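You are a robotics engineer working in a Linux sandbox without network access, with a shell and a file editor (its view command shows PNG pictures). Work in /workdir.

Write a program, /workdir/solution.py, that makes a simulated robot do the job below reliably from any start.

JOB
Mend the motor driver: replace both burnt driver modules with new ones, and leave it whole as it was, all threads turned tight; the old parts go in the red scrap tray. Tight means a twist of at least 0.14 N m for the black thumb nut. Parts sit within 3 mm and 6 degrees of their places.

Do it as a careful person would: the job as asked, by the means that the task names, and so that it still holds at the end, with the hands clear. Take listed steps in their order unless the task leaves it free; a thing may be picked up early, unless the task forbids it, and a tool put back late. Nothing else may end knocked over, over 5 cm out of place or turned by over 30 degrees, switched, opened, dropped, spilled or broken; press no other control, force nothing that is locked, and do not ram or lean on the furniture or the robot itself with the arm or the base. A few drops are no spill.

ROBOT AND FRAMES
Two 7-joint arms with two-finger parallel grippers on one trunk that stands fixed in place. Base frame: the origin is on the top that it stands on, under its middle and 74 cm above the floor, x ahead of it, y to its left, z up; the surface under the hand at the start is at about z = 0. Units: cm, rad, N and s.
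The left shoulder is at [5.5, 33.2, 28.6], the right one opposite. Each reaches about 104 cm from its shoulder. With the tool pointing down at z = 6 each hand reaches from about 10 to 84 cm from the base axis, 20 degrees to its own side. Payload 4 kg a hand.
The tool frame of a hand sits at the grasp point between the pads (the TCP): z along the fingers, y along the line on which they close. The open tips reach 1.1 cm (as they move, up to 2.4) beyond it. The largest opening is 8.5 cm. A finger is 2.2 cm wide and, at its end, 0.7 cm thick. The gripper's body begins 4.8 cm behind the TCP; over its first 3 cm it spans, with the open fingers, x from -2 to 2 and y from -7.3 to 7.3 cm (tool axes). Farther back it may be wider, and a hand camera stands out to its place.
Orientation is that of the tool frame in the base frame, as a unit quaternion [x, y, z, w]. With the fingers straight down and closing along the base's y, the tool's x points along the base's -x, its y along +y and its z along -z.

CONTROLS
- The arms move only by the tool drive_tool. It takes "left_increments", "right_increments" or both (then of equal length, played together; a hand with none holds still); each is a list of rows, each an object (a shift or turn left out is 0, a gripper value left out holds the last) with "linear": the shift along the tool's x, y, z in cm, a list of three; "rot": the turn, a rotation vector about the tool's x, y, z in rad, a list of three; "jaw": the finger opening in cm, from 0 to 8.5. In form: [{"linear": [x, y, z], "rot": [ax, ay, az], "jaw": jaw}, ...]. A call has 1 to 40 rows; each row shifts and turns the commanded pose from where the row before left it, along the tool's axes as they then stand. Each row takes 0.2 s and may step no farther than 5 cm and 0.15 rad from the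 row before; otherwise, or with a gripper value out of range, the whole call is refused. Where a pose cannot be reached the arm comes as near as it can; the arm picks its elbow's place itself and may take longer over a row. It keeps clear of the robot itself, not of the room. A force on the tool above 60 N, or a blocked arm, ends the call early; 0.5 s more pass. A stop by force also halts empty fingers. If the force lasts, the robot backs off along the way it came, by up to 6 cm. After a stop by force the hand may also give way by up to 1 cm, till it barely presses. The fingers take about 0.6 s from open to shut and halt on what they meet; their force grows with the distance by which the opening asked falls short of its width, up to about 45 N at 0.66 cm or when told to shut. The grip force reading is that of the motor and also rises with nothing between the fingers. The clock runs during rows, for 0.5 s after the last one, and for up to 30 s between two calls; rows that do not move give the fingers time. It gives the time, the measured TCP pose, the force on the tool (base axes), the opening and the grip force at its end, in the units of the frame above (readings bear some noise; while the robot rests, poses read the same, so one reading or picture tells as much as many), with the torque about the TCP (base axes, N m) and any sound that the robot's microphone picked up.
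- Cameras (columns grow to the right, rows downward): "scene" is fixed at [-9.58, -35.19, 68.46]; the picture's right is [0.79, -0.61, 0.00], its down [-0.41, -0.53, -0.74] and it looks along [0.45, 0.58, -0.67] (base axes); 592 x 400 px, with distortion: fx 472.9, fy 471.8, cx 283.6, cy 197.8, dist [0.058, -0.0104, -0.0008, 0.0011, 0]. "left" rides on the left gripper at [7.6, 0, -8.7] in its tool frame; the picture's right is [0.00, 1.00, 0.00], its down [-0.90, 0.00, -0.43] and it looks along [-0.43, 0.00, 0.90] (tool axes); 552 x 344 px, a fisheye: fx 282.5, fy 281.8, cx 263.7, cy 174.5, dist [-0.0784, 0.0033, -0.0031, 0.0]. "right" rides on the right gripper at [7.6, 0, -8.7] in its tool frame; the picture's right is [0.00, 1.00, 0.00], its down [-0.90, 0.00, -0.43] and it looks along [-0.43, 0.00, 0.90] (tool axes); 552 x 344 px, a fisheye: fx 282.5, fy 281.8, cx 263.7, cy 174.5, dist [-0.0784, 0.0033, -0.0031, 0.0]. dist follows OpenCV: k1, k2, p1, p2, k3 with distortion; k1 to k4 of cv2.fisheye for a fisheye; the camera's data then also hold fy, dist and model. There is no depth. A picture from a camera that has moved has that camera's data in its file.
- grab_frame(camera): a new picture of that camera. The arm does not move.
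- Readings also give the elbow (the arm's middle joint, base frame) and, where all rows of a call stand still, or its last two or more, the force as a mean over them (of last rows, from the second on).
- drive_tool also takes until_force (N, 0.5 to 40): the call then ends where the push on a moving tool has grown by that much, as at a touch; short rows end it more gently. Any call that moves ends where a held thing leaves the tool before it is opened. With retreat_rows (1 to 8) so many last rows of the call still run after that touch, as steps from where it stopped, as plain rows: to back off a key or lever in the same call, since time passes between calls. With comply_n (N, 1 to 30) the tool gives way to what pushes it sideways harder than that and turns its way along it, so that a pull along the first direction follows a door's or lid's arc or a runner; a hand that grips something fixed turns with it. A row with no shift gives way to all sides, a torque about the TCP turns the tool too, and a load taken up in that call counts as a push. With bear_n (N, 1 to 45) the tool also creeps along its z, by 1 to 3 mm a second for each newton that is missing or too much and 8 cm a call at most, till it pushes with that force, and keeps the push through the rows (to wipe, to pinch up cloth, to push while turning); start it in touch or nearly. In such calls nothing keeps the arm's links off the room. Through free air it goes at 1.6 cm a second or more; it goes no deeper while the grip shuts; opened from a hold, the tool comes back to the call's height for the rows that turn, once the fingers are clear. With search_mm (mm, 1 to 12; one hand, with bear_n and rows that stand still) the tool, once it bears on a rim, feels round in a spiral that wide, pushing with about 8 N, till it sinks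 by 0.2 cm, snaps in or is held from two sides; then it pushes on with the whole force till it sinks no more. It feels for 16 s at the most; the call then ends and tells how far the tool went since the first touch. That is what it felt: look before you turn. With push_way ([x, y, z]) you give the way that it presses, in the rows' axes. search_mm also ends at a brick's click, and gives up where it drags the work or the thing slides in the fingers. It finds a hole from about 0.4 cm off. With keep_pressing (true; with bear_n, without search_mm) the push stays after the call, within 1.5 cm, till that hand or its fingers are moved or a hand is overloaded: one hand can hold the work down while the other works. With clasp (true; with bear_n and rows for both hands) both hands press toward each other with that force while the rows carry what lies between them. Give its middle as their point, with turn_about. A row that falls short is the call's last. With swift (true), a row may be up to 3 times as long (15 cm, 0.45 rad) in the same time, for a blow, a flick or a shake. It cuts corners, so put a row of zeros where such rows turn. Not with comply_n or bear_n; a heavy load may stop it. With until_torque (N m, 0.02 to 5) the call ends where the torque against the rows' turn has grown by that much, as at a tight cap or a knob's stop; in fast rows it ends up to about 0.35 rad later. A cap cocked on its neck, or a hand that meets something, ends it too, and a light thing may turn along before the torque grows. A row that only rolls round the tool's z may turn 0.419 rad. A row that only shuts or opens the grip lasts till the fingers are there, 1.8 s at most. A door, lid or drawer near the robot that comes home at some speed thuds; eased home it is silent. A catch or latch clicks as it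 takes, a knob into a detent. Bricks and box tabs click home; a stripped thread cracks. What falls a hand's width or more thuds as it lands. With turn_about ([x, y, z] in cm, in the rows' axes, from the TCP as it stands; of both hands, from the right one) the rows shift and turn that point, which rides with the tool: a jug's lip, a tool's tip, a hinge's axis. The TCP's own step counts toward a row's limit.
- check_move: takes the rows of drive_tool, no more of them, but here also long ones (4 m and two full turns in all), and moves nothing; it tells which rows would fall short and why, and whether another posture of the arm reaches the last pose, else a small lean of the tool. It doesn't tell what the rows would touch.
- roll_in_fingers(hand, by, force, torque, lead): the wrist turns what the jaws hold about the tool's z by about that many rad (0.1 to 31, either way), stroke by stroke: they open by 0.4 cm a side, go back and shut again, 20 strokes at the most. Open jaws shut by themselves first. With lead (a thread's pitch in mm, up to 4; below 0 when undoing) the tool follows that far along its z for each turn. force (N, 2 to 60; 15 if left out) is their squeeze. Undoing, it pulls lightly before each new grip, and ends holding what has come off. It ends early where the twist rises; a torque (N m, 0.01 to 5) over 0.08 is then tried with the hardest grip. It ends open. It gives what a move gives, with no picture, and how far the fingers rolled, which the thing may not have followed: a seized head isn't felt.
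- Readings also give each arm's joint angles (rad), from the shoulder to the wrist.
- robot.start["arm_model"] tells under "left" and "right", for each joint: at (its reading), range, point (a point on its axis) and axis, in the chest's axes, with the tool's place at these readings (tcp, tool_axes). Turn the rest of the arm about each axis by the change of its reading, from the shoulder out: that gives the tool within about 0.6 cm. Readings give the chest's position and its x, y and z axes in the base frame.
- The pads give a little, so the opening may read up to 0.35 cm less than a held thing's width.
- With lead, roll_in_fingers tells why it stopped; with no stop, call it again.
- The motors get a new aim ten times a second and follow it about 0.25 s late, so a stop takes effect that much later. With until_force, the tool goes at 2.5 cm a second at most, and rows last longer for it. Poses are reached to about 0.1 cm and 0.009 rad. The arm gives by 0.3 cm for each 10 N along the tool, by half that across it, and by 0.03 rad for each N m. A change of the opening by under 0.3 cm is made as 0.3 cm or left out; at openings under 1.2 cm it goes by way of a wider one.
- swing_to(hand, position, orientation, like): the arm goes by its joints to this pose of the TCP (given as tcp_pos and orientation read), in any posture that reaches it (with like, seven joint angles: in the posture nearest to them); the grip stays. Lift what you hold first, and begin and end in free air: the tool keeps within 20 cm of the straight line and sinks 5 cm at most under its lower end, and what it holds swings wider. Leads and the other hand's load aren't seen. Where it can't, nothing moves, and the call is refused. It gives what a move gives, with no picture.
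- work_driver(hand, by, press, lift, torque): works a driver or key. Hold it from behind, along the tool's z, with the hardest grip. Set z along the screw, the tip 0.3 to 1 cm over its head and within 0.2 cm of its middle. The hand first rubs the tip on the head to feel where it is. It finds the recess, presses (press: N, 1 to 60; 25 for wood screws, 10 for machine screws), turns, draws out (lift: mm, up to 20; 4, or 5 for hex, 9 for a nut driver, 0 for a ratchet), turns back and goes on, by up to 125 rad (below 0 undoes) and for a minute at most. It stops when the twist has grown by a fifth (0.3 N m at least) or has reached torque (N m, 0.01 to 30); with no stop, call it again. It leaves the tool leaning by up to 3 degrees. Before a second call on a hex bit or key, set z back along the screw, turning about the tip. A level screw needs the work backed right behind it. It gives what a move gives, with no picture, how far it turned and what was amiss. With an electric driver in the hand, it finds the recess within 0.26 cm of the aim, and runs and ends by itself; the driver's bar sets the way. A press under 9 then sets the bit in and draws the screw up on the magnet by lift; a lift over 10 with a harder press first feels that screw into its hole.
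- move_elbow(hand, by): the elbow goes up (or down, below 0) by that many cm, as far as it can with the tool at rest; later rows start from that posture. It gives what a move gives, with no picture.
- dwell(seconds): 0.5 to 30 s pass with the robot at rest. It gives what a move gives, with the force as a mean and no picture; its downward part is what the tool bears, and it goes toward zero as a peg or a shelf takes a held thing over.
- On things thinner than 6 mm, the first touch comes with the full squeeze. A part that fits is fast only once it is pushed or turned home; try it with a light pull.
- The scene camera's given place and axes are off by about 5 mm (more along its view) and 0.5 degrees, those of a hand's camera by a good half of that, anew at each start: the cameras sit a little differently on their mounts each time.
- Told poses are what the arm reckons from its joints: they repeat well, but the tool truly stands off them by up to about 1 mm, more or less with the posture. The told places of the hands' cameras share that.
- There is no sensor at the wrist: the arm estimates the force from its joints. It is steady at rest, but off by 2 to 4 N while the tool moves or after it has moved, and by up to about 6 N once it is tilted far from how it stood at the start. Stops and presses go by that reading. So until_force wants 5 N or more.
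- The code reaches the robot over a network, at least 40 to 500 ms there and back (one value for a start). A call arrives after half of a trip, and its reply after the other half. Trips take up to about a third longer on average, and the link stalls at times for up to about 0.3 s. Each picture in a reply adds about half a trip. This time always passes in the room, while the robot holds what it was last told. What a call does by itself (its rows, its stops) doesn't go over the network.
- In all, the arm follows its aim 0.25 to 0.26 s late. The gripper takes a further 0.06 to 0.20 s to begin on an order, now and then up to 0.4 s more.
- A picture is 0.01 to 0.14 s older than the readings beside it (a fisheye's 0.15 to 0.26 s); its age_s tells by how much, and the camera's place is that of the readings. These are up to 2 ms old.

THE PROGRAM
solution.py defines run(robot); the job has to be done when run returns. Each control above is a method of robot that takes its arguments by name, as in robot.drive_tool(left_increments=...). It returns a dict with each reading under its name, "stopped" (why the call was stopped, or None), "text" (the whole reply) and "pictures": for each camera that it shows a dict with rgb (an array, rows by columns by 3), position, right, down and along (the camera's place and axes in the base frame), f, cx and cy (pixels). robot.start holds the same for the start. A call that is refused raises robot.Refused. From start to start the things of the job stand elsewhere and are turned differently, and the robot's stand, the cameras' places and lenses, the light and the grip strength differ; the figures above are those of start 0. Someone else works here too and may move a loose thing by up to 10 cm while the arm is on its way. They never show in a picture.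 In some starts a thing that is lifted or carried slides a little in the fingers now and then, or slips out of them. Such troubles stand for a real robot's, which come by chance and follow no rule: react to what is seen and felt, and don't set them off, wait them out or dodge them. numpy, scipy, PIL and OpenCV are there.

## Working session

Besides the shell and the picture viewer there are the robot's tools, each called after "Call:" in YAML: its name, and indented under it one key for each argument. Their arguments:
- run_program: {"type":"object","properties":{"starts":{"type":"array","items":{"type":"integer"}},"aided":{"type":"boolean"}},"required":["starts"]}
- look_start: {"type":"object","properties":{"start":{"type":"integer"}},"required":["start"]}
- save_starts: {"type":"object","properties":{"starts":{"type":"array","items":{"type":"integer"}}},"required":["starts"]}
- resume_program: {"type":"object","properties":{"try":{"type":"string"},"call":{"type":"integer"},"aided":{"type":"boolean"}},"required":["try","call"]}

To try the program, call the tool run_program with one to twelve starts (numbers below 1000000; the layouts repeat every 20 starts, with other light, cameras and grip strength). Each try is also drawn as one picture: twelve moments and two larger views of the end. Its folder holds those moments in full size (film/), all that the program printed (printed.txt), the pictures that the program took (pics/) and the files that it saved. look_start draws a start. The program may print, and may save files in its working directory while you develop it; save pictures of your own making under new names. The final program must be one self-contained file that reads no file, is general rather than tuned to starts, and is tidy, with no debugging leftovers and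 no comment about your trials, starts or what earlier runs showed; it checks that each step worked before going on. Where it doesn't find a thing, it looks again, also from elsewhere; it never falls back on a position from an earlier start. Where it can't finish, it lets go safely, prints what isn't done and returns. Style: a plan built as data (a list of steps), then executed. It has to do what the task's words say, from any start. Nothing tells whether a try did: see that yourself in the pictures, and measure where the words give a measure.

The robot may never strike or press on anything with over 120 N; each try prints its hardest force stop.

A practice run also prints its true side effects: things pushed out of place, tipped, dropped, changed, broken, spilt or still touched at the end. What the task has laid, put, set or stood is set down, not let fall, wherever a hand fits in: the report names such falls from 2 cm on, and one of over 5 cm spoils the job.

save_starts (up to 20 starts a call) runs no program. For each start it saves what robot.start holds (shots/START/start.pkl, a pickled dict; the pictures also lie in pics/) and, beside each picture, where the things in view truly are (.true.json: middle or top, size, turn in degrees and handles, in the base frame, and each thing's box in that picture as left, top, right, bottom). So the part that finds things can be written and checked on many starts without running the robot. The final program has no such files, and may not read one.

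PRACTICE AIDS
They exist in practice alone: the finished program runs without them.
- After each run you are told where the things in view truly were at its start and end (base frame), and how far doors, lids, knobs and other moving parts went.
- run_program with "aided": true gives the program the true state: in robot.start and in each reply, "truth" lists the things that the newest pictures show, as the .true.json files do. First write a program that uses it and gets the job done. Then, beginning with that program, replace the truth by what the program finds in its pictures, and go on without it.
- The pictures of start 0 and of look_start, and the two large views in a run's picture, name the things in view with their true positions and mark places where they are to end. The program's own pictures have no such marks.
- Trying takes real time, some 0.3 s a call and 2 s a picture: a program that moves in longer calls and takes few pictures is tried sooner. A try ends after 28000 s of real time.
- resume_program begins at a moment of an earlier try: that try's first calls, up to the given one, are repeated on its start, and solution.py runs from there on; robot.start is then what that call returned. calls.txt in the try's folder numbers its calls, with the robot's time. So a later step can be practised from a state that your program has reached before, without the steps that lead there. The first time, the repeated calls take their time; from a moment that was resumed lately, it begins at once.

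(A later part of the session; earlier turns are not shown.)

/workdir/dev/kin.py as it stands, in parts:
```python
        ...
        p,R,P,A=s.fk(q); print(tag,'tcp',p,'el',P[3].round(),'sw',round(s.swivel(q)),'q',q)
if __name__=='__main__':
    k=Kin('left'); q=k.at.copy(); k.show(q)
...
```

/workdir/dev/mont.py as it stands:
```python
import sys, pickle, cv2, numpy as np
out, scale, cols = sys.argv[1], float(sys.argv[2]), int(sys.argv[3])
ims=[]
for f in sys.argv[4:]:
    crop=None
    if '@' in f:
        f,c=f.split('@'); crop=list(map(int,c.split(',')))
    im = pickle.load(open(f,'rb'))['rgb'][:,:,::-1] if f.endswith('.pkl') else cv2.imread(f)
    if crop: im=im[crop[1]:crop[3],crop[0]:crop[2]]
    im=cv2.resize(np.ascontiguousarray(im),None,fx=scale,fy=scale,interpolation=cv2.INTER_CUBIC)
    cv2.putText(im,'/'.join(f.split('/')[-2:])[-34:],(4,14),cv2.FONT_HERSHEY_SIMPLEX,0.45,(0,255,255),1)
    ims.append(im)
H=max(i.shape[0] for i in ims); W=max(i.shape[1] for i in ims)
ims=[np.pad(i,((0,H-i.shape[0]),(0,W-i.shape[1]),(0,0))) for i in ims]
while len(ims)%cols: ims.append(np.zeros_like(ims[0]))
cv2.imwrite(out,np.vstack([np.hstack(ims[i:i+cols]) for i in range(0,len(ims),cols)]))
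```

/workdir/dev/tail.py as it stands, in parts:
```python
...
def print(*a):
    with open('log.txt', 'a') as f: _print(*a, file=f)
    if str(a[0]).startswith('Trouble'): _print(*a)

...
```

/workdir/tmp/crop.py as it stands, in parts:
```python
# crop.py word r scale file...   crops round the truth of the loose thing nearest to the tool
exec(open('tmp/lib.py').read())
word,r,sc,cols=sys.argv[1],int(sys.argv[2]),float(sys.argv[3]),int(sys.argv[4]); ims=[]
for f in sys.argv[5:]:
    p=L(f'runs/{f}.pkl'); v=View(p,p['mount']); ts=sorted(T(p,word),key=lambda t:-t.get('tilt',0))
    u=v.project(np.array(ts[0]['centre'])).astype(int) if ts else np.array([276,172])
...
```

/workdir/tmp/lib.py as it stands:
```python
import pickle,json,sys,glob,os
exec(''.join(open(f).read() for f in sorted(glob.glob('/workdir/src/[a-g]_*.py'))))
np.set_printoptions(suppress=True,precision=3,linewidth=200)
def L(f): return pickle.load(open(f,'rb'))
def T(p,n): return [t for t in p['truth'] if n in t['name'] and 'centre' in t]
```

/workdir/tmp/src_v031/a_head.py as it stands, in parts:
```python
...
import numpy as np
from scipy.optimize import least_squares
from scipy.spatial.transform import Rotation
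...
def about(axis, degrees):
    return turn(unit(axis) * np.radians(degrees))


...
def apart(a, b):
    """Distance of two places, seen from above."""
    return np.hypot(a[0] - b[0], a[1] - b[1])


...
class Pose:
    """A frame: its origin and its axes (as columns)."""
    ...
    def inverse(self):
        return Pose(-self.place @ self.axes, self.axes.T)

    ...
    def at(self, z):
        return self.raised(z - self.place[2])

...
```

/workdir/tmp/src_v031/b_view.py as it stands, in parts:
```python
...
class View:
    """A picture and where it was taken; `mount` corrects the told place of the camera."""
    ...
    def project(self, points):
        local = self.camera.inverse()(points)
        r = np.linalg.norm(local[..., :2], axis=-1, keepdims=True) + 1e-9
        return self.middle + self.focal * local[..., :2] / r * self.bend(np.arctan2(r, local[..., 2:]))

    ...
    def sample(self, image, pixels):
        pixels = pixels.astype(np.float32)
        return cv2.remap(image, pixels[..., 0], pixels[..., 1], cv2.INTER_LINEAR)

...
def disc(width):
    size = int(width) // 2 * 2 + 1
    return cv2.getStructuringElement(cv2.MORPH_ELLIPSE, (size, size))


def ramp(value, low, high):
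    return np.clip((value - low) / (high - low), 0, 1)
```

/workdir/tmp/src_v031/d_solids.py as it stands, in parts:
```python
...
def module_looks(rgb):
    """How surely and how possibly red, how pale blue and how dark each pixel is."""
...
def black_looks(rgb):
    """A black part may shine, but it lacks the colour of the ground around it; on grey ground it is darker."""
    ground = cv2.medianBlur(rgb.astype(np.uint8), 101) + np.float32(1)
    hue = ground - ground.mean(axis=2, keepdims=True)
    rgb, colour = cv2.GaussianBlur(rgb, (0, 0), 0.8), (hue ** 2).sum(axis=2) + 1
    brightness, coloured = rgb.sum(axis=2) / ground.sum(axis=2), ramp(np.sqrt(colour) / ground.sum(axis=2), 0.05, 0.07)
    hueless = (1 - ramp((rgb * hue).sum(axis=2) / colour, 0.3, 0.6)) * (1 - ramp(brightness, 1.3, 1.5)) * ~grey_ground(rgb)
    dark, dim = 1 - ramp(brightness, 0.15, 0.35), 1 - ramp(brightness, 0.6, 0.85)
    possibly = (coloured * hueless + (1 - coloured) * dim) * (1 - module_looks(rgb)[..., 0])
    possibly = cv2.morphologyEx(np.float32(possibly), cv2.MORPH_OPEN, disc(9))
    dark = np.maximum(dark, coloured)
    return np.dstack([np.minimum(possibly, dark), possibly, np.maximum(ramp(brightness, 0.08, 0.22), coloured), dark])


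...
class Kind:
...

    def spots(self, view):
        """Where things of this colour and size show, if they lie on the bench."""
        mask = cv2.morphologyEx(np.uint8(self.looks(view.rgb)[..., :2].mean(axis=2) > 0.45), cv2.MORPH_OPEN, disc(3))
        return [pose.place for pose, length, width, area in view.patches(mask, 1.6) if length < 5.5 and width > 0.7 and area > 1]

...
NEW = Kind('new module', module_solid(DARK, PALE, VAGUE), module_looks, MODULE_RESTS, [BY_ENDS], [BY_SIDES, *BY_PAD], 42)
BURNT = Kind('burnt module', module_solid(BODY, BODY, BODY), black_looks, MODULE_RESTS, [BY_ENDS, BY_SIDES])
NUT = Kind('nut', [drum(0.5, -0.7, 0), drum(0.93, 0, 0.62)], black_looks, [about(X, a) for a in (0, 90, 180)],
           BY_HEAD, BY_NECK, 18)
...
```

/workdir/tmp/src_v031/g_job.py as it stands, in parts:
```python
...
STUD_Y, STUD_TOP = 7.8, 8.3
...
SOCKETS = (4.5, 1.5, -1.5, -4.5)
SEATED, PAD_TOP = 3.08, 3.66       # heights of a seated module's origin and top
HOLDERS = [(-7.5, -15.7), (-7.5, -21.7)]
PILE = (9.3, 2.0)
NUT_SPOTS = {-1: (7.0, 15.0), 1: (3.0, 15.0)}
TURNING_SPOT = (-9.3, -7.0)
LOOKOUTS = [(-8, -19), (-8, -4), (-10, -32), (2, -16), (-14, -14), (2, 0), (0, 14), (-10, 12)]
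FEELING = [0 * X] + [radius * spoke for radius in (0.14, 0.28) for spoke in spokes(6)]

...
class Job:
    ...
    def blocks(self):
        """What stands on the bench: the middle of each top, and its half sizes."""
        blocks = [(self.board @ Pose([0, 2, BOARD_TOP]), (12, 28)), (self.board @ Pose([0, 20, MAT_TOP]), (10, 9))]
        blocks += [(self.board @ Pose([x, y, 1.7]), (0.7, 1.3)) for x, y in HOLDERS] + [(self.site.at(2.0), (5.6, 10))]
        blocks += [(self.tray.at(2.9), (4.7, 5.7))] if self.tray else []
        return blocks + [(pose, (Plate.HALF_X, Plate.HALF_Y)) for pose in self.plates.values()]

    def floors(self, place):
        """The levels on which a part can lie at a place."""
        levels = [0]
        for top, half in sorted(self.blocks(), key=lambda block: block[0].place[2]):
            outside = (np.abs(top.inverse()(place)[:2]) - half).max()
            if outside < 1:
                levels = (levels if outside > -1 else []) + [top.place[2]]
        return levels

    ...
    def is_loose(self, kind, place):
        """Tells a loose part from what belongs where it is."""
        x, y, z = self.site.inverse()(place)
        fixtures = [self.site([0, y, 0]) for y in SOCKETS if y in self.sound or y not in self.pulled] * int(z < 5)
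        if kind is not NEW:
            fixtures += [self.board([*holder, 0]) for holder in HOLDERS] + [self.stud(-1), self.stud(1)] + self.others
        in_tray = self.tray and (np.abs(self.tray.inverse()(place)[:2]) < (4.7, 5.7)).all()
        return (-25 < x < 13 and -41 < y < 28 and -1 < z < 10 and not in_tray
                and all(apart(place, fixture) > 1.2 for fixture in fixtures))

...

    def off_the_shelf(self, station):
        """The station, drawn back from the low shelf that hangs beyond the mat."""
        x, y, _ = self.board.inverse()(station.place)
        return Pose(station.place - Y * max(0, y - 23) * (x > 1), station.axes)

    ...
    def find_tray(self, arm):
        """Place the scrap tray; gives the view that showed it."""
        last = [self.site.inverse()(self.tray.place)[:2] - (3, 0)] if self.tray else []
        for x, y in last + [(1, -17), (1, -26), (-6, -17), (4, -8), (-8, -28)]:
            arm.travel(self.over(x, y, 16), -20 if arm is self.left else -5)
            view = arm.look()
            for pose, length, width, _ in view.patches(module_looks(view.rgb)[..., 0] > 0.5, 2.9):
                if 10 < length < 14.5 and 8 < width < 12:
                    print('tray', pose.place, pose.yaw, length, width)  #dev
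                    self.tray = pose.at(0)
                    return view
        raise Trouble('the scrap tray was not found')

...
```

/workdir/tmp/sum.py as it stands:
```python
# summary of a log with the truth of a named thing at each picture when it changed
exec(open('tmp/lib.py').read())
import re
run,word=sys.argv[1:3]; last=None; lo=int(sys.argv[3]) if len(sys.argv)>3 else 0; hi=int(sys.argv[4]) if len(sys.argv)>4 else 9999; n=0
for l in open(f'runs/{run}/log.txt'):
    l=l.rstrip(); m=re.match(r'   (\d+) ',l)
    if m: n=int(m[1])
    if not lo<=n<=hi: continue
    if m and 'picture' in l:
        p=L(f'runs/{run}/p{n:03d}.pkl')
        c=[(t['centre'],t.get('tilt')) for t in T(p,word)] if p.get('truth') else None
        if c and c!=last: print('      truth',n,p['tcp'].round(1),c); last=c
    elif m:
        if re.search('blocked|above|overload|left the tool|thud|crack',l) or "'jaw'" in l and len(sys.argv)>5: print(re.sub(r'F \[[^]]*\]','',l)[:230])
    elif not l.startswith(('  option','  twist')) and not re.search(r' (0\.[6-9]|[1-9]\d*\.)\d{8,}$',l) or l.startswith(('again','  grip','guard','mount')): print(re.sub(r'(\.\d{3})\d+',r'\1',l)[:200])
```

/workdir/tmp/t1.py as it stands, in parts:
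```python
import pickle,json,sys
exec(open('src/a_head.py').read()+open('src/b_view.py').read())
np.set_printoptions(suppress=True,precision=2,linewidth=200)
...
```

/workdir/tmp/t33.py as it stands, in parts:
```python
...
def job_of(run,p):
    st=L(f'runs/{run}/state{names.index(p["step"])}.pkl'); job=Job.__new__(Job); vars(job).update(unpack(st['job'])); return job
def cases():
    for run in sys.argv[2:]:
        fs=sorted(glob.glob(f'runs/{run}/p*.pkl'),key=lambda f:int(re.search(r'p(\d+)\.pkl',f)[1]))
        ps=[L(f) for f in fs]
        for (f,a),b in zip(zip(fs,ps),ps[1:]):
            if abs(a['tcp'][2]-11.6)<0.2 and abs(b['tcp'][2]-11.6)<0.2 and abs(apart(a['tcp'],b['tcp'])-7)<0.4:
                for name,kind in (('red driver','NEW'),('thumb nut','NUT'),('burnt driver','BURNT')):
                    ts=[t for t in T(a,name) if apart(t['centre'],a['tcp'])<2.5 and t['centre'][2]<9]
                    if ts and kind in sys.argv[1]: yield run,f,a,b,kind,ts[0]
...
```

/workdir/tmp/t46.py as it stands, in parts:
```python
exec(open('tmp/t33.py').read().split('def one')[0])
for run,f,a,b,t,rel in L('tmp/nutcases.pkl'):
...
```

```bash
cd /workdir && for x in "21 fan_block" "22 heat_sink" "27 heat_sink"; do set -- $x; r=$1; w=${2/_/ }; echo "=========== $r"; n=$(grep -n "^DROP.*$w" runs/031_start$r/log.txt | tail -1 | cut -d: -f1); c=$(head -n $n runs/031_start$r/log.txt | grep -E "^   [0-9]+ " | tail -1 | awk '{print $1}'); python3 tmp/sum.py 031_start$r "$w" $((c-3)) | cut -c1-150 | head -22; done; grep -E "mount|Trouble" runs/031_start23/log.txt | head -4
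```

```text
=========== 21
DROP take off the fan block [32.22, 7.69, 12.41] None
Trouble with "take off the fan block": it slipped out of the fingers
      truth 123 [28.4  6.8 11.6] [([36.9, 7.7, 2.5], 180)]
fan block [28.423  7.53   4.838] 0.160 0.0 0.55
fan block [33.818  6.962  1.041] 1.457 0.0 0.55
fan block [32.725  7.49   2.257] 2.952 0.0 0.516
fan block [33.087  6.044  6.223] 3.180 21.523 0.5
fan block [33.637  7.002  0.779] -0.218 0.0 0.483
fan block [65.38  26.99   2.002] -45.863 0.0 0.5
fan block [67.824 29.269  0.719] -44.390 20.819 0.55
fan block [ 32.421 -16.527   2.108] -85.856 0.0 0.283
fan block [33.896  7.145 -0.15 ] 0.114 0.0 0.533
fan block [58.414 20.924  6.49 ] -45.343 0.0 0.516
fan block [68.232 29.905  0.882] -39.898 14.313 0.583
fan block [43.157 -5.04   4.011] -2.752 0.0 0.416
fan block [29.242  3.44   1.706] -15.490 0.0 0.5
fan block [33.846  6.721  2.442] -1.127 0.0 0.75
Trouble with "take off the fan block": the fingers met something
      truth 170 [33.6  6.6 11.6] [([36.4, 8.1, 2.5], 180)]
fan block [34.059  7.211  2.697] -0.325 0.0 0.583
fan block [34.041  8.243  1.399] -1.049 0.0 0.55
fan block [33.837  7.606  1.159] 0.635 48.272 0.6
=========== 22
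DROP put on the heat sink [39.08, 8.35, 12.42] None
Trouble with "put on the heat sink": it slipped out of the fingers
      truth 377 [42.8  9.2 11.6] [([39.3, 8.3, 3.9], 4)]
heat sink [42.01   8.384  5.667] -0.848 0.0 0.497
heat sink [63.551 34.439  2.57 ] -33.769 0.0 0.218
heat sink [66.048 37.711  0.499] -31.360 10.289 0.161
heat sink [38.629  8.409  8.922] -0.834 0.0 0.491
heat sink [ 5.825 15.125  5.943] 3.226 0.0 0.256
heat sink [ 5.296 15.394  5.609] -0.278 1.266 0.296
heat sink [39.35   8.659  7.532] -11.764 0.0 0.358
heat sink [39.746  7.005  7.455] -1.020 0.0 0.509
heat sink [39.124  7.024  7.161] 0.539 20.625 0.548
heat sink [ 3.183 11.388  4.701] 2.214 0.0 0.297
heat sink [ 3.9   11.583  4.505] -5.063 10.144 0.328
heat sink [49.423 14.701  8.902] 0.684 0.0 0.329
heat sink [35.72  28.416  2.173] 17.397 0.0 0.167
heat sink [75.499 62.691 -0.435] -2.050 0.0 0.164
heat sink [69.448 51.739  2.631] 37.568 21.571 0.184
heat sink [39.967  8.435  8.754] -0.944 0.0 0.450
heat sink [ 5.932 15.243  5.95 ] -0.892 0.0 0.280
heat sink [ 2.848 15.656  4.026] -7.006 10.087 0.295
Trouble with "put on the heat sink": the heat sink was not found
=========== 27
DROP take off the heat sink [37.13, 12.69, 12.38] None
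Trouble with "take off the heat sink": it slipped out of the fingers
      truth 140 [33.3 11.9 11.6] [([37.2, 12.7, 3.8], 0)]
heat sink [33.961 12.624  4.611] -0.257 0.0 0.549
heat sink [37.145 12.615  4.595] -0.217 0.0 1.0
Trouble with "take off the heat sink": the fingers met something
heat sink [37.141 12.604  4.592] -0.082 0.0 1.0
      truth 157 [42.8 13.9 12.4] [([42.8, 14.0, 10.5], 1)]
      truth 164 [42.8 13.9 11.5] [([42.9, 13.9, 4.0], 0)]
== 8 find the burnt modules (after call 164)
pads [236.108  30.519 214.909  33.909]
== 9 scrap the first burnt module (after call 167)
site [33.427 11.877  0.   ] -0.058 0.083
      truth 200 [34.4 -5.1 16. ] [([42.9, 14.0, 4.0], 0)]
== 10 fit the first new module (after call 207)
site [33.459 11.926  0.   ] 0.197 0.073
new module [22.758 -4.949  2.15 ] [22.692 -4.986  2.08 ] 99.030 0.0 1.0 0.083
  grip [-0.15  0.    1.45] 0.454
again [22.679 -4.953  2.08 ] 99.385 0.069
depth [-0.013  0.014  0.46 ]
site [33.45  11.899  0.   ] 0.140 0.086
in socket [0.095 0.161 1.045] 0.432 0.069
mount [-0.451  0.606 -0.389 -0.003 -0.005  0.   ] [28.259 17.408  7.5  ] -0.3647792150440784 0.5426356589147286
Trouble with "measure the driver": the views of the fan guard do not agree
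mount [-0.322  0.193 -0.52  -0.009  0.002 -0.003] [28.499 17.061  7.5  ] -0.007306768031374741 0.8837209302325582
Trouble with "take off the heat sink": it slipped out of the fingers
```

```bash
cd /workdir && ls runs/031_start22/p3[7-9]*.pkl runs/031_start21/p1[2-4]*.pkl | tr '\n' ' '; python3 dev/mont.py tmp/v.png 1 3 runs/031_start22/p377.pkl runs/031_start22/p379.pkl runs/031_start22/p381.pkl runs/031_start22/p383.pkl runs/031_start21/p123.pkl runs/031_start21/p170.pkl runs/031_start23/p00{5,6,7,8,9}.pkl 2>&1 | tail -1; ls runs/031_start23/p0[01]*
```

```text
runs/031_start21/p123.pkl runs/031_start21/p125.pkl runs/031_start21/p128.pkl runs/031_start21/p131.pkl runs/031_start21/p134.pkl runs/031_start21/p137.pkl runs/031_start21/p141.pkl runs/031_start21/p144.pkl runs/031_start21/p148.pkl runs/031_start22/p377.pkl runs/031_start22/p380.pkl runs/031_start22/p382.pkl runs/031_start22/p385.pkl runs/031_start22/p388.pkl runs/031_start22/p391.pkl runs/031_start22/p395.pkl runs/031_start22/p399.pkl FileNotFoundError: [Errno 2] No such file or directory: 'runs/031_start22/p379.pkl'
runs/031_start23/p017.pkl
runs/031_start23/p019.pkl
```

```bash
cd /workdir && python3 dev/mont.py tmp/v.png 1 3 runs/031_start22/p{377,380,382}.pkl runs/031_start21/p{123,125,170}.pkl; ls runs/031_start23/p0[0-3]*; head -30 runs/031_start23/log.txt | cut -c1-150
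```

```text
runs/031_start23/p017.pkl
runs/031_start23/p019.pkl
runs/031_start23/p021.pkl
runs/031_start23/p024.pkl
runs/031_start23/p030.pkl
runs/031_start23/p032.pkl
runs/031_start23/p034.pkl
runs/031_start23/p037.pkl
== 0 find the driver (after call 0)
== 1 clear the way (after call 0)
   1 r swing   -> [36.87, -4.16, 22.42] F [-0.4, 0.2, 1.1] w 8.52 q7 1.25 el [ 17. -24.  68.] t 4.4   
   2 r swing   -> [27.98, -4.14, 21.03] F [1.6, 0.7, -0.4] w 8.52 q7 -0.03 el [ 11. -24.  69.] t 8.8   
   3 r swing   -> [28.37, -13.38, 20.67] F [-0.6, 2.4, 0.8] w 8.52 q7 -0.12 el [ 10. -31.  70.] t 10.9   
   4 r swing   -> [28.81, -22.46, 20.24] F [0.2, 1.1, -1.2] w 8.52 q7 -0.03 el [  7. -33.  71.] t 13.1   
   5 r swing   -> [29.23, -31.64, 19.82] F [0.7, 0.7, 0.5] w 8.52 q7 0.16 el [  5. -33.  71.] t 16.0   
   6 r swing   -> [29.63, -40.9, 19.41] F [0.0, 0.3, -0.1] w 8.52 q7 0.25 el [  6. -36.  71.] t 18.7   
   7 r swing   -> [29.98, -50.05, 19.0] F [0.6, -0.4, -0.6] w 8.52 q7 0.01 el [  5. -45.  69.] t 20.4   
   8 l swing   -> [27.59, 25.59, 26.6] F [0.4, 0.7, 0.2] w 8.52 q7 2.17 el [ 4. 42. 70.] t 22.4   
   9 l swing   -> [27.59, 25.62, 25.81] F [1.2, 0.2, 0.3] w 8.52 q7 1.72 el [ 5. 44. 69.] t 24.4   
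   10 l swing   -> [27.52, 25.6, 24.94] F [1.4, -2.9, 0.7] w 8.52 q7 1.27 el [ 7. 45. 69.] t 26.5   
   11 l swing   -> [27.58, 25.57, 24.21] F [2.0, 0.3, 1.7] w 8.52 q7 0.91 el [ 6. 44. 69.] t 28.3   
   12 l swing   -> [27.59, 25.53, 23.38] F [1.9, 0.5, -0.7] w 8.52 q7 1.38 el [ 0. 21. 68.] t 32.2   
   13 l swing   -> [27.52, 25.61, 22.58] F [1.1, 0.0, 1.4] w 8.52 q7 0.99 el [ 0. 21. 68.] t 34.1   
   14 l swing   -> [27.55, 25.6, 21.82] F [2.0, -0.5, -0.1] w 8.52 q7 0.58 el [ 1. 21. 69.] t 36.0   
   15 l swing   -> [27.56, 25.6, 20.94] F [1.3, -0.1, 1.1] w 8.52 q7 0.17 el [ 1. 22. 69.] t 38.1   
== 2 measure the driver (after call 15)
   16 l swing   -> [27.92, 17.35, 16.02] F [1.3, 0.3, 0.5] w 8.52 q7 -1.70 el [ 6. 21. 69.] t 44.3   
   17 picture left
   18 l swing   -> [28.75, 17.27, 15.99] F [3.4, 0.7, 0.7] w 8.52 q7 -0.16 el [ 7. 21. 69.] t 50.5   
   19 picture left
   20 l swing   -> [29.08, 16.46, 16.01] F [1.4, 0.7, 0.2] w 8.52 q7 1.38 el [ 7. 21. 69.] t 56.6   
   21 picture left
   22 l swing   -> [28.15, 8.68, 18.02] F [1.8, 1.1, 1.7] w 8.52 q7 0.33 el [ 6. 20. 69.] t 61.5   
   23 l swing   -> [27.32, 0.84, 20.02] F [1.3, 1.6, 2.2] w 8.52 q7 -0.62 el [ 6. 17. 67.] t 65.0   
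   24 picture left
mount [-0.451  0.606 -0.389 -0.003 -0.005  0.   ] [28.259 17.408  7.5  ] -0.3647792150440784 0.5426356589147286
Trouble with "measure the driver": the views of the fan guard do not agree
   25 l drive 1 rows   -> [27.32, 0.85, 20.01] F [1.4, 1.5, 2.1] w 8.52 q7 -0.62 el [ 6. 17. 67.] t 66.8   
```

View /workdir/tmp/v.png

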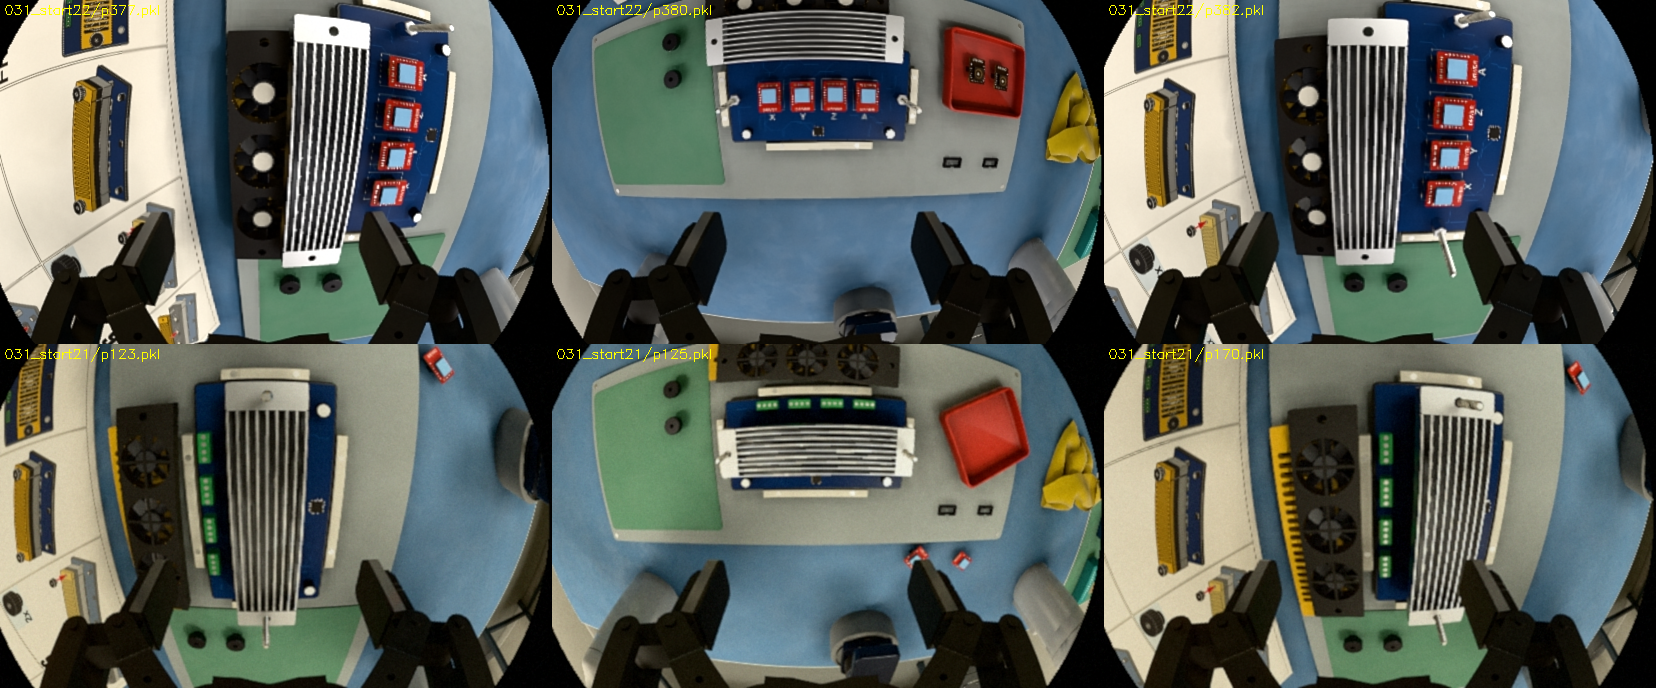

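```bash
cd /workdir && cat > tmp/rect.py <<'E'
exec(open('tmp/lib.py').read())
z=float(sys.argv[1]); ims=[]
for f in sys.argv[2:]:
    p=L(f'runs/{f}.pkl'); v=View(p,p['mount']); site=Pose(*p['site'])
    ys,xs=np.meshgrid(np.arange(11,-11,-0.03),np.arange(7,-7,-0.03))
    im=np.uint8(np.clip(v.sample(v.rgb,v.project(site(np.dstack([xs,ys,xs*0+z]))))*1.2,0,255)).copy()
    for k in range(-10,11,2): cv2.line(im,(int((11-k)/0.03),0),(int((11-k)/0.03),8),(255,255,0)); cv2.putText(im,str(k),(int((11-k)/0.03)+2,20),0,0.4,(255,255,0))
    for k in range(-6,7,2): cv2.line(im,(0,int((7-k)/0.03)),(8,int((7-k)/0.03)),(255,255,0)); cv2.putText(im,str(k),(10,int((7-k)/0.03)+4),0,0.4,(255,255,0))
    for a in range(-10,11):
        for b in range(-6,7): cv2.circle(im,(int((11-a)/0.03),int((7-b)/0.03)),1,(255,0,255),-1)
    cv2.putText(im,f"{f} cam {site.inverse()(v.camera.place).round(1)}",(30,455),0,0.5,(255,255,0)); ims.append(im)
cv2.imwrite('tmp/v.png',np.vstack([np.hstack(ims[i:i+2]) for i in range(0,len(ims),2)])[...,::-1])
E
python3 tmp/rect.py 2.0 031_start26/p185 031_start26/p187 031_start26/p190 031_start22/p382
```

```text
(no output)
```

View /workdir/tmp/v.png

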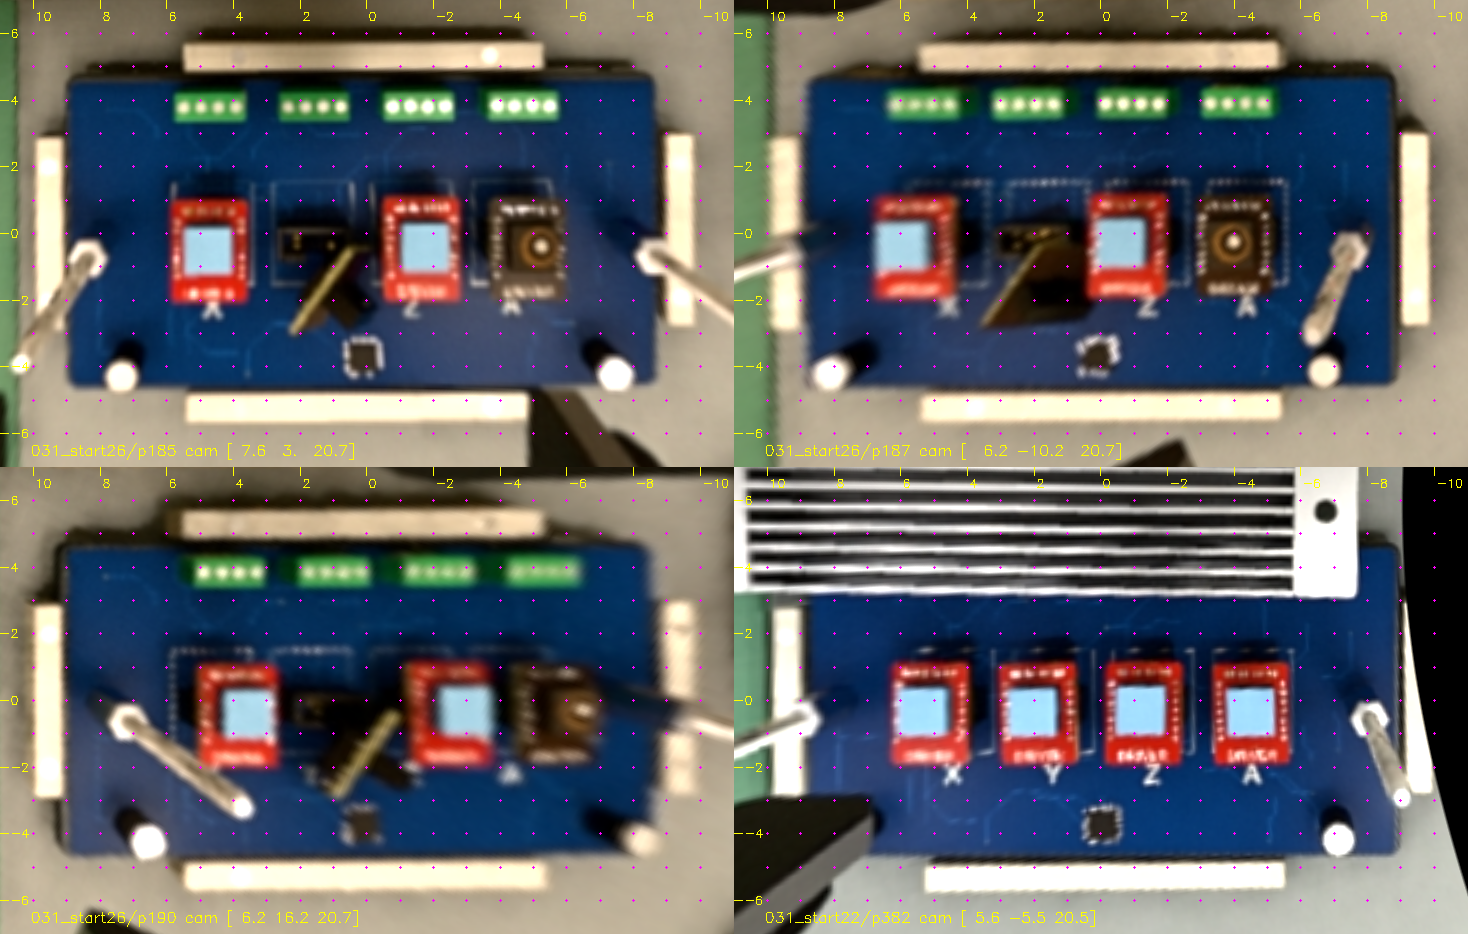

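```bash
cd /workdir && python3 - <<'E'
s=open('src/d_solids.py').read()
s=s.replace('''    possibly = (coloured * hueless + (1 - coloured) * dim) * (1 - module_looks(rgb)[..., 0])
''','''    blue = ramp((rgb[..., 2] - rgb[..., 0]) / (rgb[..., 2] + 20), 0.3, 0.45)
    possibly = (coloured * hueless + (1 - coloured) * dim) * (1 - red) * (1 - blue)
''')
s=s.replace('''    ground = cv2.medianBlur(rgb.astype(np.uint8), 101) + np.float32(1)
''','''    ground, red = cv2.medianBlur(rgb.astype(np.uint8), 101) + np.float32(1), module_looks(rgb)[..., 0]
''')
open('src/d_solids.py','w').write(s)
s=open('src/g_job.py').read()
def rep(a,b):
    global s
    assert s.count(a)==1,a
    s=s.replace(a,b)
rep('''PILE = (9.3, 2.0)
''','''# What stands on the chassis, as (x, y, top, half x, half y): terminals, sockets, capacitors, studs and their feet.
FITTINGS = [(3.95, 0, 2.85, 0.45, 5.8), *((0, y, 2.9, 0.5, 1.05) for y in SOCKETS)]
FITTINGS += [(x, end * y, top, half, half) for end in (-1, 1)
             for x, y, top, half in ((-3.55, 7.05, 3.1, 0.5), (0, STUD_Y, STUD_TOP, 0.2), (0, STUD_Y, 3.6, 0.5))]
PILE = (9.3, 2.0)
''')
rep('''        blocks += [(self.tray.at(2.9), (4.7, 5.7))] if self.tray else []
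''','''        blocks += [(self.site @ Pose(fitting[:3]), fitting[3:]) for fitting in FITTINGS]
        blocks += [(self.site @ Pose([0, y, PAD_TOP]), (1.4, 1.05)) for y in self.filled()]
        blocks += [(self.tray.at(2.9), (4.7, 5.7))] if self.tray else []
''')
rep('''    def floors(self, place):''','''    def filled(self):
        return [y for y in SOCKETS if y in self.sound or y not in self.pulled]

    def ground(self, points, margin=0):
        """The height of what stands under each point, or within a margin of it."""
        return np.max([top.place[2] * (np.abs(top.inverse()(points)[..., :2]) < np.add(half, margin)).all(axis=-1)
                       for top, half in self.blocks()], axis=0)

    def floors(self, place):''')
rep("for y in SOCKETS if y in self.sound or y not in self.pulled] * int(z < 5)","for y in self.filled()] * int(z < 5)")
rep('''    def off_the_shelf(self, station):''','''    def carve(self, kind, views, near):
        """The space that a part fills near a place, however it lies: the cells that have its colour in all views."""
        steps = np.arange(-24, 25) * CELL
        cells = np.stack(np.meshgrid(near[0] + steps, near[1] + steps, np.arange(0, 10, CELL)), axis=-1)
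        over = cells[..., 2] - self.ground(cells[:, :, :1])
        solid = (over < 2.7) & (cells[..., 2] > self.ground(cells[:, :, :1], 0.15) + 0.2)
        for view in views:
            points = cells[solid]
            rays = points[:, None] + (view.camera.place - points)[:, None] * np.linspace(0.02, 0.4, 20)[:, None]
            shows = view.sample(kind.colour(view), view.project(points[:, None]))[:, 0] > 0.45
            solid[solid] = shows | (self.ground(rays) > rays[..., 2]).any(axis=1)
        labels, count = ndimage.label(solid)
        return max((cells[labels == label] for label in range(1, count + 1)), key=len, default=cells[solid])

    def off_the_shelf(self, station):''')
rep("FEELING = [","CELL = 0.15\nFEELING = [")
open('src/g_job.py','w').write(s)
s=open('src/d_solids.py').read()
rep('''    def spots(self, view):''','''    def colour(self, view):
        return self.looks(view.rgb)[..., :3].mean(axis=2) if 0 else self.looks(view.rgb)[..., :2].mean(axis=2)

    def spots(self, view):''')
rep("self.looks(view.rgb)[..., :2].mean(axis=2) > 0.45","self.colour(view) > 0.45")
open('src/d_solids.py','w').write(s)
s=open('src/a_head.py').read()
rep("from scipy.optimize","from scipy import ndimage\nfrom scipy.optimize")
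open('src/a_head.py','w').write(s)
E
cat > tmp/t47.py <<'E'
# all triples of measuring views in runs: carve and compare with the truth
exec(open('tmp/t33.py').read().split('def cases')[0])
def triples(runs):
    for run in runs:
        fs=sorted(glob.glob(f'runs/{run}/p*.pkl'),key=lambda f:int(re.search(r'p(\d+)\.pkl',f)[1])); ps=[L(f) for f in fs]
        for i in range(len(ps)-2):
            a,b,c=ps[i:i+3]
            if all(abs(p['tcp'][2]-11.6)<0.2 for p in (a,b,c)) and abs(apart(a['tcp'],b['tcp'])-7)<0.4 and abs(apart(a['tcp'],c['tcp'])-7)<0.4:
                yield run,fs[i],(a,b,c)
def setup(run,ps):
    a=ps[0]; job=job_of(run,a); job.site=Pose(*a['site']); st=a['step']
    kind,name=(NUT,'thumb nut') if 'nut' in st else (BURNT,'burnt driver') if 'burnt' in st else (NEW,'red driver')
    if kind is BURNT:
        job.pulled.append(job.burnt[int('second' in st)])
        tr=[t for p in ps for t in T(p,'scrap tray')]
        if job.tray is None and tr: job.tray=Pose([*tr[0]['centre'][:2],0],about(Z,tr[0]['yaw']+90))
    return job,kind,name
def one(c):
    run,f,ps=c; job,kind,name=setup(run,ps); a=ps[0]; t0=tm.time()
    views=[View(p,p['mount']) for p in ps]; cells=job.carve(kind,views,a['tcp']); dt=tm.time()-t0
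    ts=sorted([t for p in ps for t in T(p,name)],key=lambda t:apart(t['centre'],a['tcp'])); t=ts[0] if ts and apart(ts[0]['centre'],a['tcp'])<4 else None
    row=[]
    for v in views:
        im=v.rgb*1.3; m=kind.colour(v)>0.45; cv2.drawContours(im,cv2.findContours(np.uint8(m),1,1)[0],-1,(0,255,0))
        if len(cells):
            mm=np.zeros(m.shape,np.uint8); u=v.project(cells).astype(int); u=u[(u>=0).all(1)&(u<[552,344]).all(1)]; mm[u[:,1],u[:,0]]=1
            cv2.drawContours(im,cv2.findContours(cv2.dilate(mm,disc(3)),0,1)[0],-1,(255,0,255))
        u=v.project(np.array([*a['tcp'][:2],t['centre'][2] if t else 2])).astype(int); r=70
        row.append(cv2.resize(cv2.copyMakeBorder(im,r,r,r,r,0)[u[1]:u[1]+2*r,u[0]:u[0]+2*r],None,fx=1.2,fy=1.2))
    im=np.uint8(np.hstack(row).clip(0,255)).copy(); cv2.putText(im,f[5:-4]+f' {len(cells)*CELL**3:.1f}',(2,12),0,0.45,(255,255,0))
    return f"{f[5:-4]} {kind.name[:5]} near {job.site.inverse()(a['tcp'])[:2].round(1)} vol {len(cells)*CELL**3:.2f} mid {cells.mean(0).round(1) if len(cells) else ''} truth {(t['centre'],t['tilt']) if t else None} {dt:.1f}s",im
if __name__=='__main__':
    cs=[];seen=set()
    for c in triples(sys.argv[1:]):
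        key=(c[0],tuple(np.round(c[2][0]['tcp'][:2]/2.5)))
        if key not in seen: seen.add(key); cs.append(c)
    with Pool(2) as P: out=P.map(one,cs)
    for r,_ in out: print(r)
    ims=[im for _,im in out][:30]; ims+=[ims[0]*0]*(-len(ims)%3)
    cv2.imwrite('tmp/v.png',np.vstack([np.hstack(ims[i:i+3]) for i in range(0,len(ims),3)])[...,::-1])
E
python3 tmp/t47.py 031_start4 031_start23 031_start26 031_start27 031_start11 031_start22 030_start17
```

```text
multiprocessing.pool.RemoteTraceback: 
"""
Traceback (most recent call last):
  File "/workdir/tmp/t47.py", line 20, in one
    views=[View(p,p['mount']) for p in ps]; cells=job.carve(kind,views,a['tcp']); dt=tm.time()-t0
                                                  ~~~~~~~~~^^^^^^^^^^^^^^^^^^^^^
  File "<string>", line 887, in carve
  File "<string>", line 139, in sample
cv2.error: OpenCV(4.12.0) /io/opencv/modules/imgproc/src/imgwarp.cpp:1713: error: (-215:Assertion failed) dst.cols < SHRT_MAX && dst.rows < SHRT_MAX && src.cols < SHRT_MAX && src.rows < SHRT_MAX in function 'remap'

"""

The above exception was the direct cause of the following exception:

Traceback (most recent call last):
  File "/workdir/tmp/t47.py", line 37, in <module>
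    with Pool(2) as P: out=P.map(one,cs)
                           ~~~~~^^^^^^^^
cv2.error: OpenCV(4.12.0) /io/opencv/modules/imgproc/src/imgwarp.cpp:1713: error: (-215:Assertion failed) dst.cols < SHRT_MAX && dst.rows < SHRT_MAX && src.cols < SHRT_MAX && src.rows < SHRT_MAX in function 'remap'
```

View /workdir/tmp/v.png

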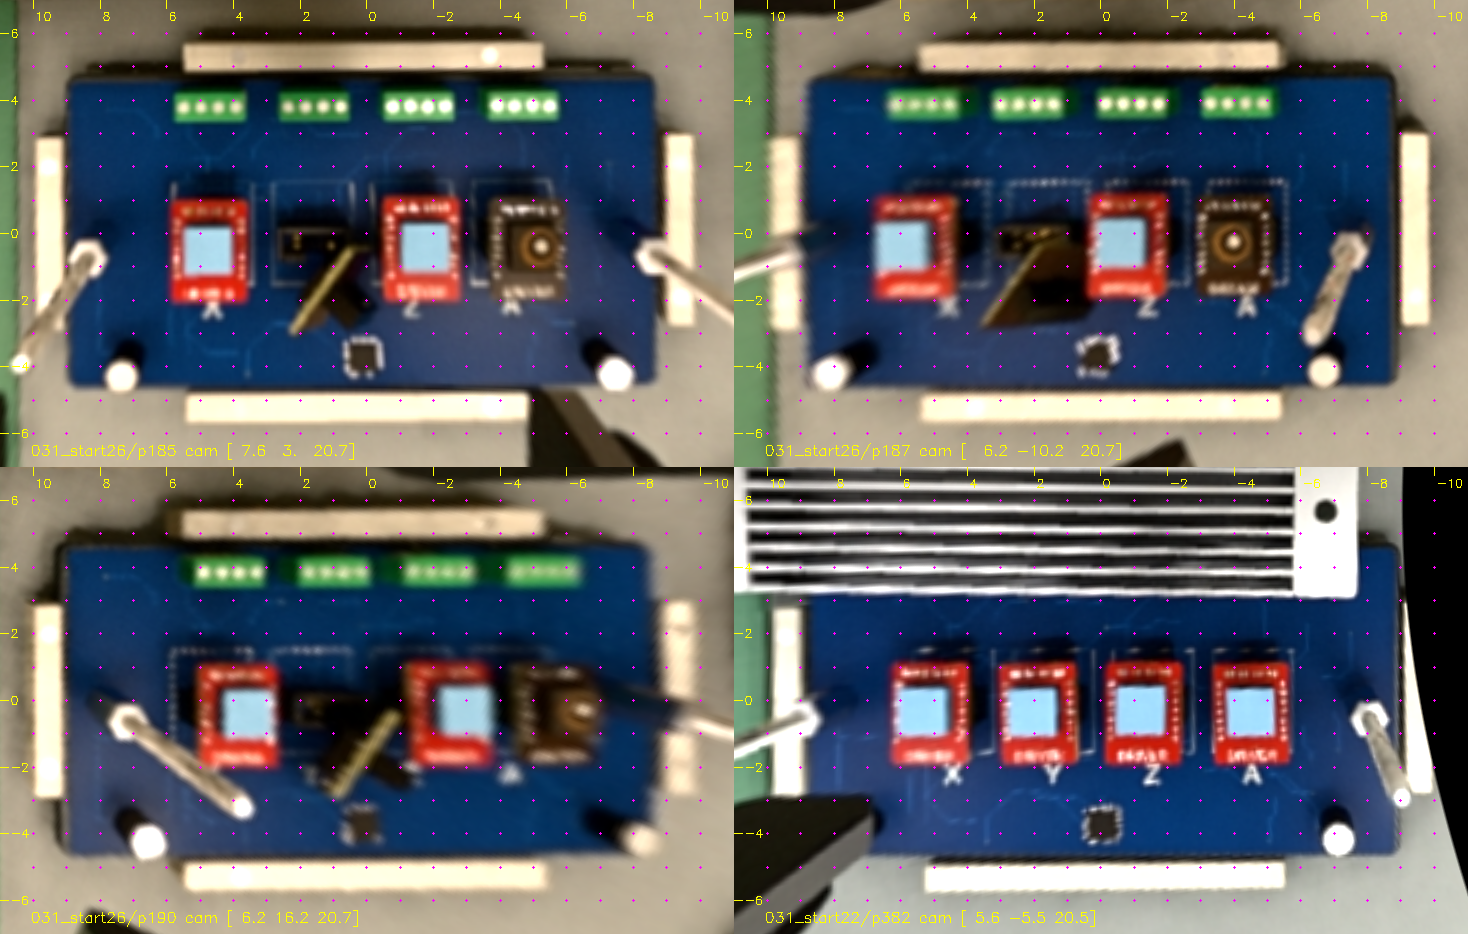

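```bash
cd /workdir && python3 - <<'E'
s=open('src/g_job.py').read()
def rep(a,b):
    global s
    assert s.count(a)==1,a
    s=s.replace(a,b)
rep("CELL = 0.15","CELL = 0.2")
a=s.index("        steps = np.arange(-24, 25)"); b=s.index("        labels, count = ndimage")
s=s[:a]+'''        steps = np.arange(-18, 19) * CELL
        cells = np.stack(np.meshgrid(near[0] + steps, near[1] + steps, np.arange(0, 10, CELL)), axis=-1)
        solid = (cells[..., 2] < self.ground(cells[:, :, :1]) + 2.7) & (cells[..., 2] > self.ground(cells[:, :, :1], 0.15) + 0.1)
        points, shown, hidden = cells[solid][:, None], [], []
        for view in views:
            rays = points + (view.camera.place - points) * np.linspace(0.02, 0.4, 20)[:, None]
            shown.append(view.sample(kind.colour(view), view.project(points))[:, 0] > 0.45)
            hidden.append((self.ground(rays) > rays[..., 2]).any(axis=1))
        solid[solid] = np.logical_or(shown, hidden).all(axis=0) & (np.greater(shown, hidden).sum(axis=0) > 1)
'''+s[b:]
open('src/g_job.py','w').write(s)
E
python3 tmp/t47.py 031_start4 031_start23 031_start26 031_start27 031_start11 031_start22 030_start17
```

```text
031_start4/p182 burnt near [-0.1  2.6] vol 3.34 mid [30.7 17.1  3. ] truth None 1.4s
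031_start4/p191 burnt near [-3.2  6.7] vol 4.27 mid [30.6 17.   3.1] truth ([30.2, 17.0, 2.7], 42) 1.3s
031_start4/p199 burnt near [ 4.  -7.6] vol 0.42 mid [38.7  5.1  2.5] truth None 1.1s
031_start23/p313 burnt near [ 0.8 -6.2] vol 5.24 mid [29.1 10.7  3.2] truth ([29.4, 10.7, 3.2], 135) 1.3s
031_start23/p323 burnt near [-0.3 -4.2] vol 6.96 mid [29.  11.1  3.3] truth ([29.4, 10.7, 3.2], 135) 1.3s
031_start23/p330 burnt near [-3.5 -8.4] vol 2.49 mid [28.5 11.   3.2] truth None 1.1s
031_start23/p338 burnt near [3.4 7.1] vol 2.06 mid [34.6 21.2  2.1] truth None 1.2s
031_start26/p185 burnt near [-0.   3.1] vol 3.03 mid [33.4 13.   3.1] truth ([32.1, 12.8, 3.0], 124) 1.1s
031_start26/p195 burnt near [  9.3 -15.2] vol 9.37 mid [42.6 -4.8  2.1] truth None 1.2s
031_start26/p220 burnt near [-1.2  0.9] vol 3.12 mid [33.8 13.4  3.5] truth ([32.1, 12.8, 3.0], 124) 1.4s
031_start26/p227 burnt near [ 1.2 -4.4] vol 0.35 mid [33.3  7.6  4. ] truth ([33.4, 7.6, 2.8], 0) 1.1s
031_start26/p247 burnt near [ 3.9 -7.5] vol 0.38 mid [36.7  0.9  2.7] truth None 1.1s
031_start26/p265 burnt near [11.2 15.8] vol 0.93 mid [41.3 27.1  2.4] truth None 1.3s
031_start26/p343 burnt near [2.5 7.2] vol 0.26 mid [38.1 16.7  2.5] truth None 1.0s
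031_start26/p351 burnt near [ -1.7 -20.6] vol 0.00 mid  truth None 1.3s
031_start26/p357 burnt near [-10.1 -22.8] vol 2.39 mid [ 23.  -12.5   1.6] truth None 1.3s
031_start26/p363 burnt near [ -1.9 -26.6] vol 0.00 mid  truth None 1.1s
031_start26/p377 burnt near [  0.5 -11.5] vol 1.53 mid [36.  -0.4  1.5] truth None 1.3s
031_start27/p301 burnt near [  0.1 -10.4] vol 3.44 mid [33.6  1.5  2.2] truth ([33.2, 1.7, 2.4], 92) 0.9s
031_start27/p318 burnt near [  0.3 -10.4] vol 3.59 mid [33.6  1.4  2.2] truth ([33.2, 1.7, 2.4], 92) 1.3s
030_start17/p054 nut near [ 1.7 -2.1] vol 22.40 mid [36.7 15.5  3.6] truth ([35.3, 15.0, 8.2], 0) 1.0s
030_start17/p062 nut near [ 7. 15.] vol 0.00 mid  truth None 1.0s
030_start17/p071 nut near [-1.7 -2.7] vol 1.65 mid [35.1 15.   8.5] truth ([35.3, 15.0, 8.2], 0) 1.3s
030_start17/p109 nut near [ 8.7 16.9] vol 0.60 mid [44.3 32.8  1.8] truth ([41.9, 32.9, 8.4], 5) 1.2s
```

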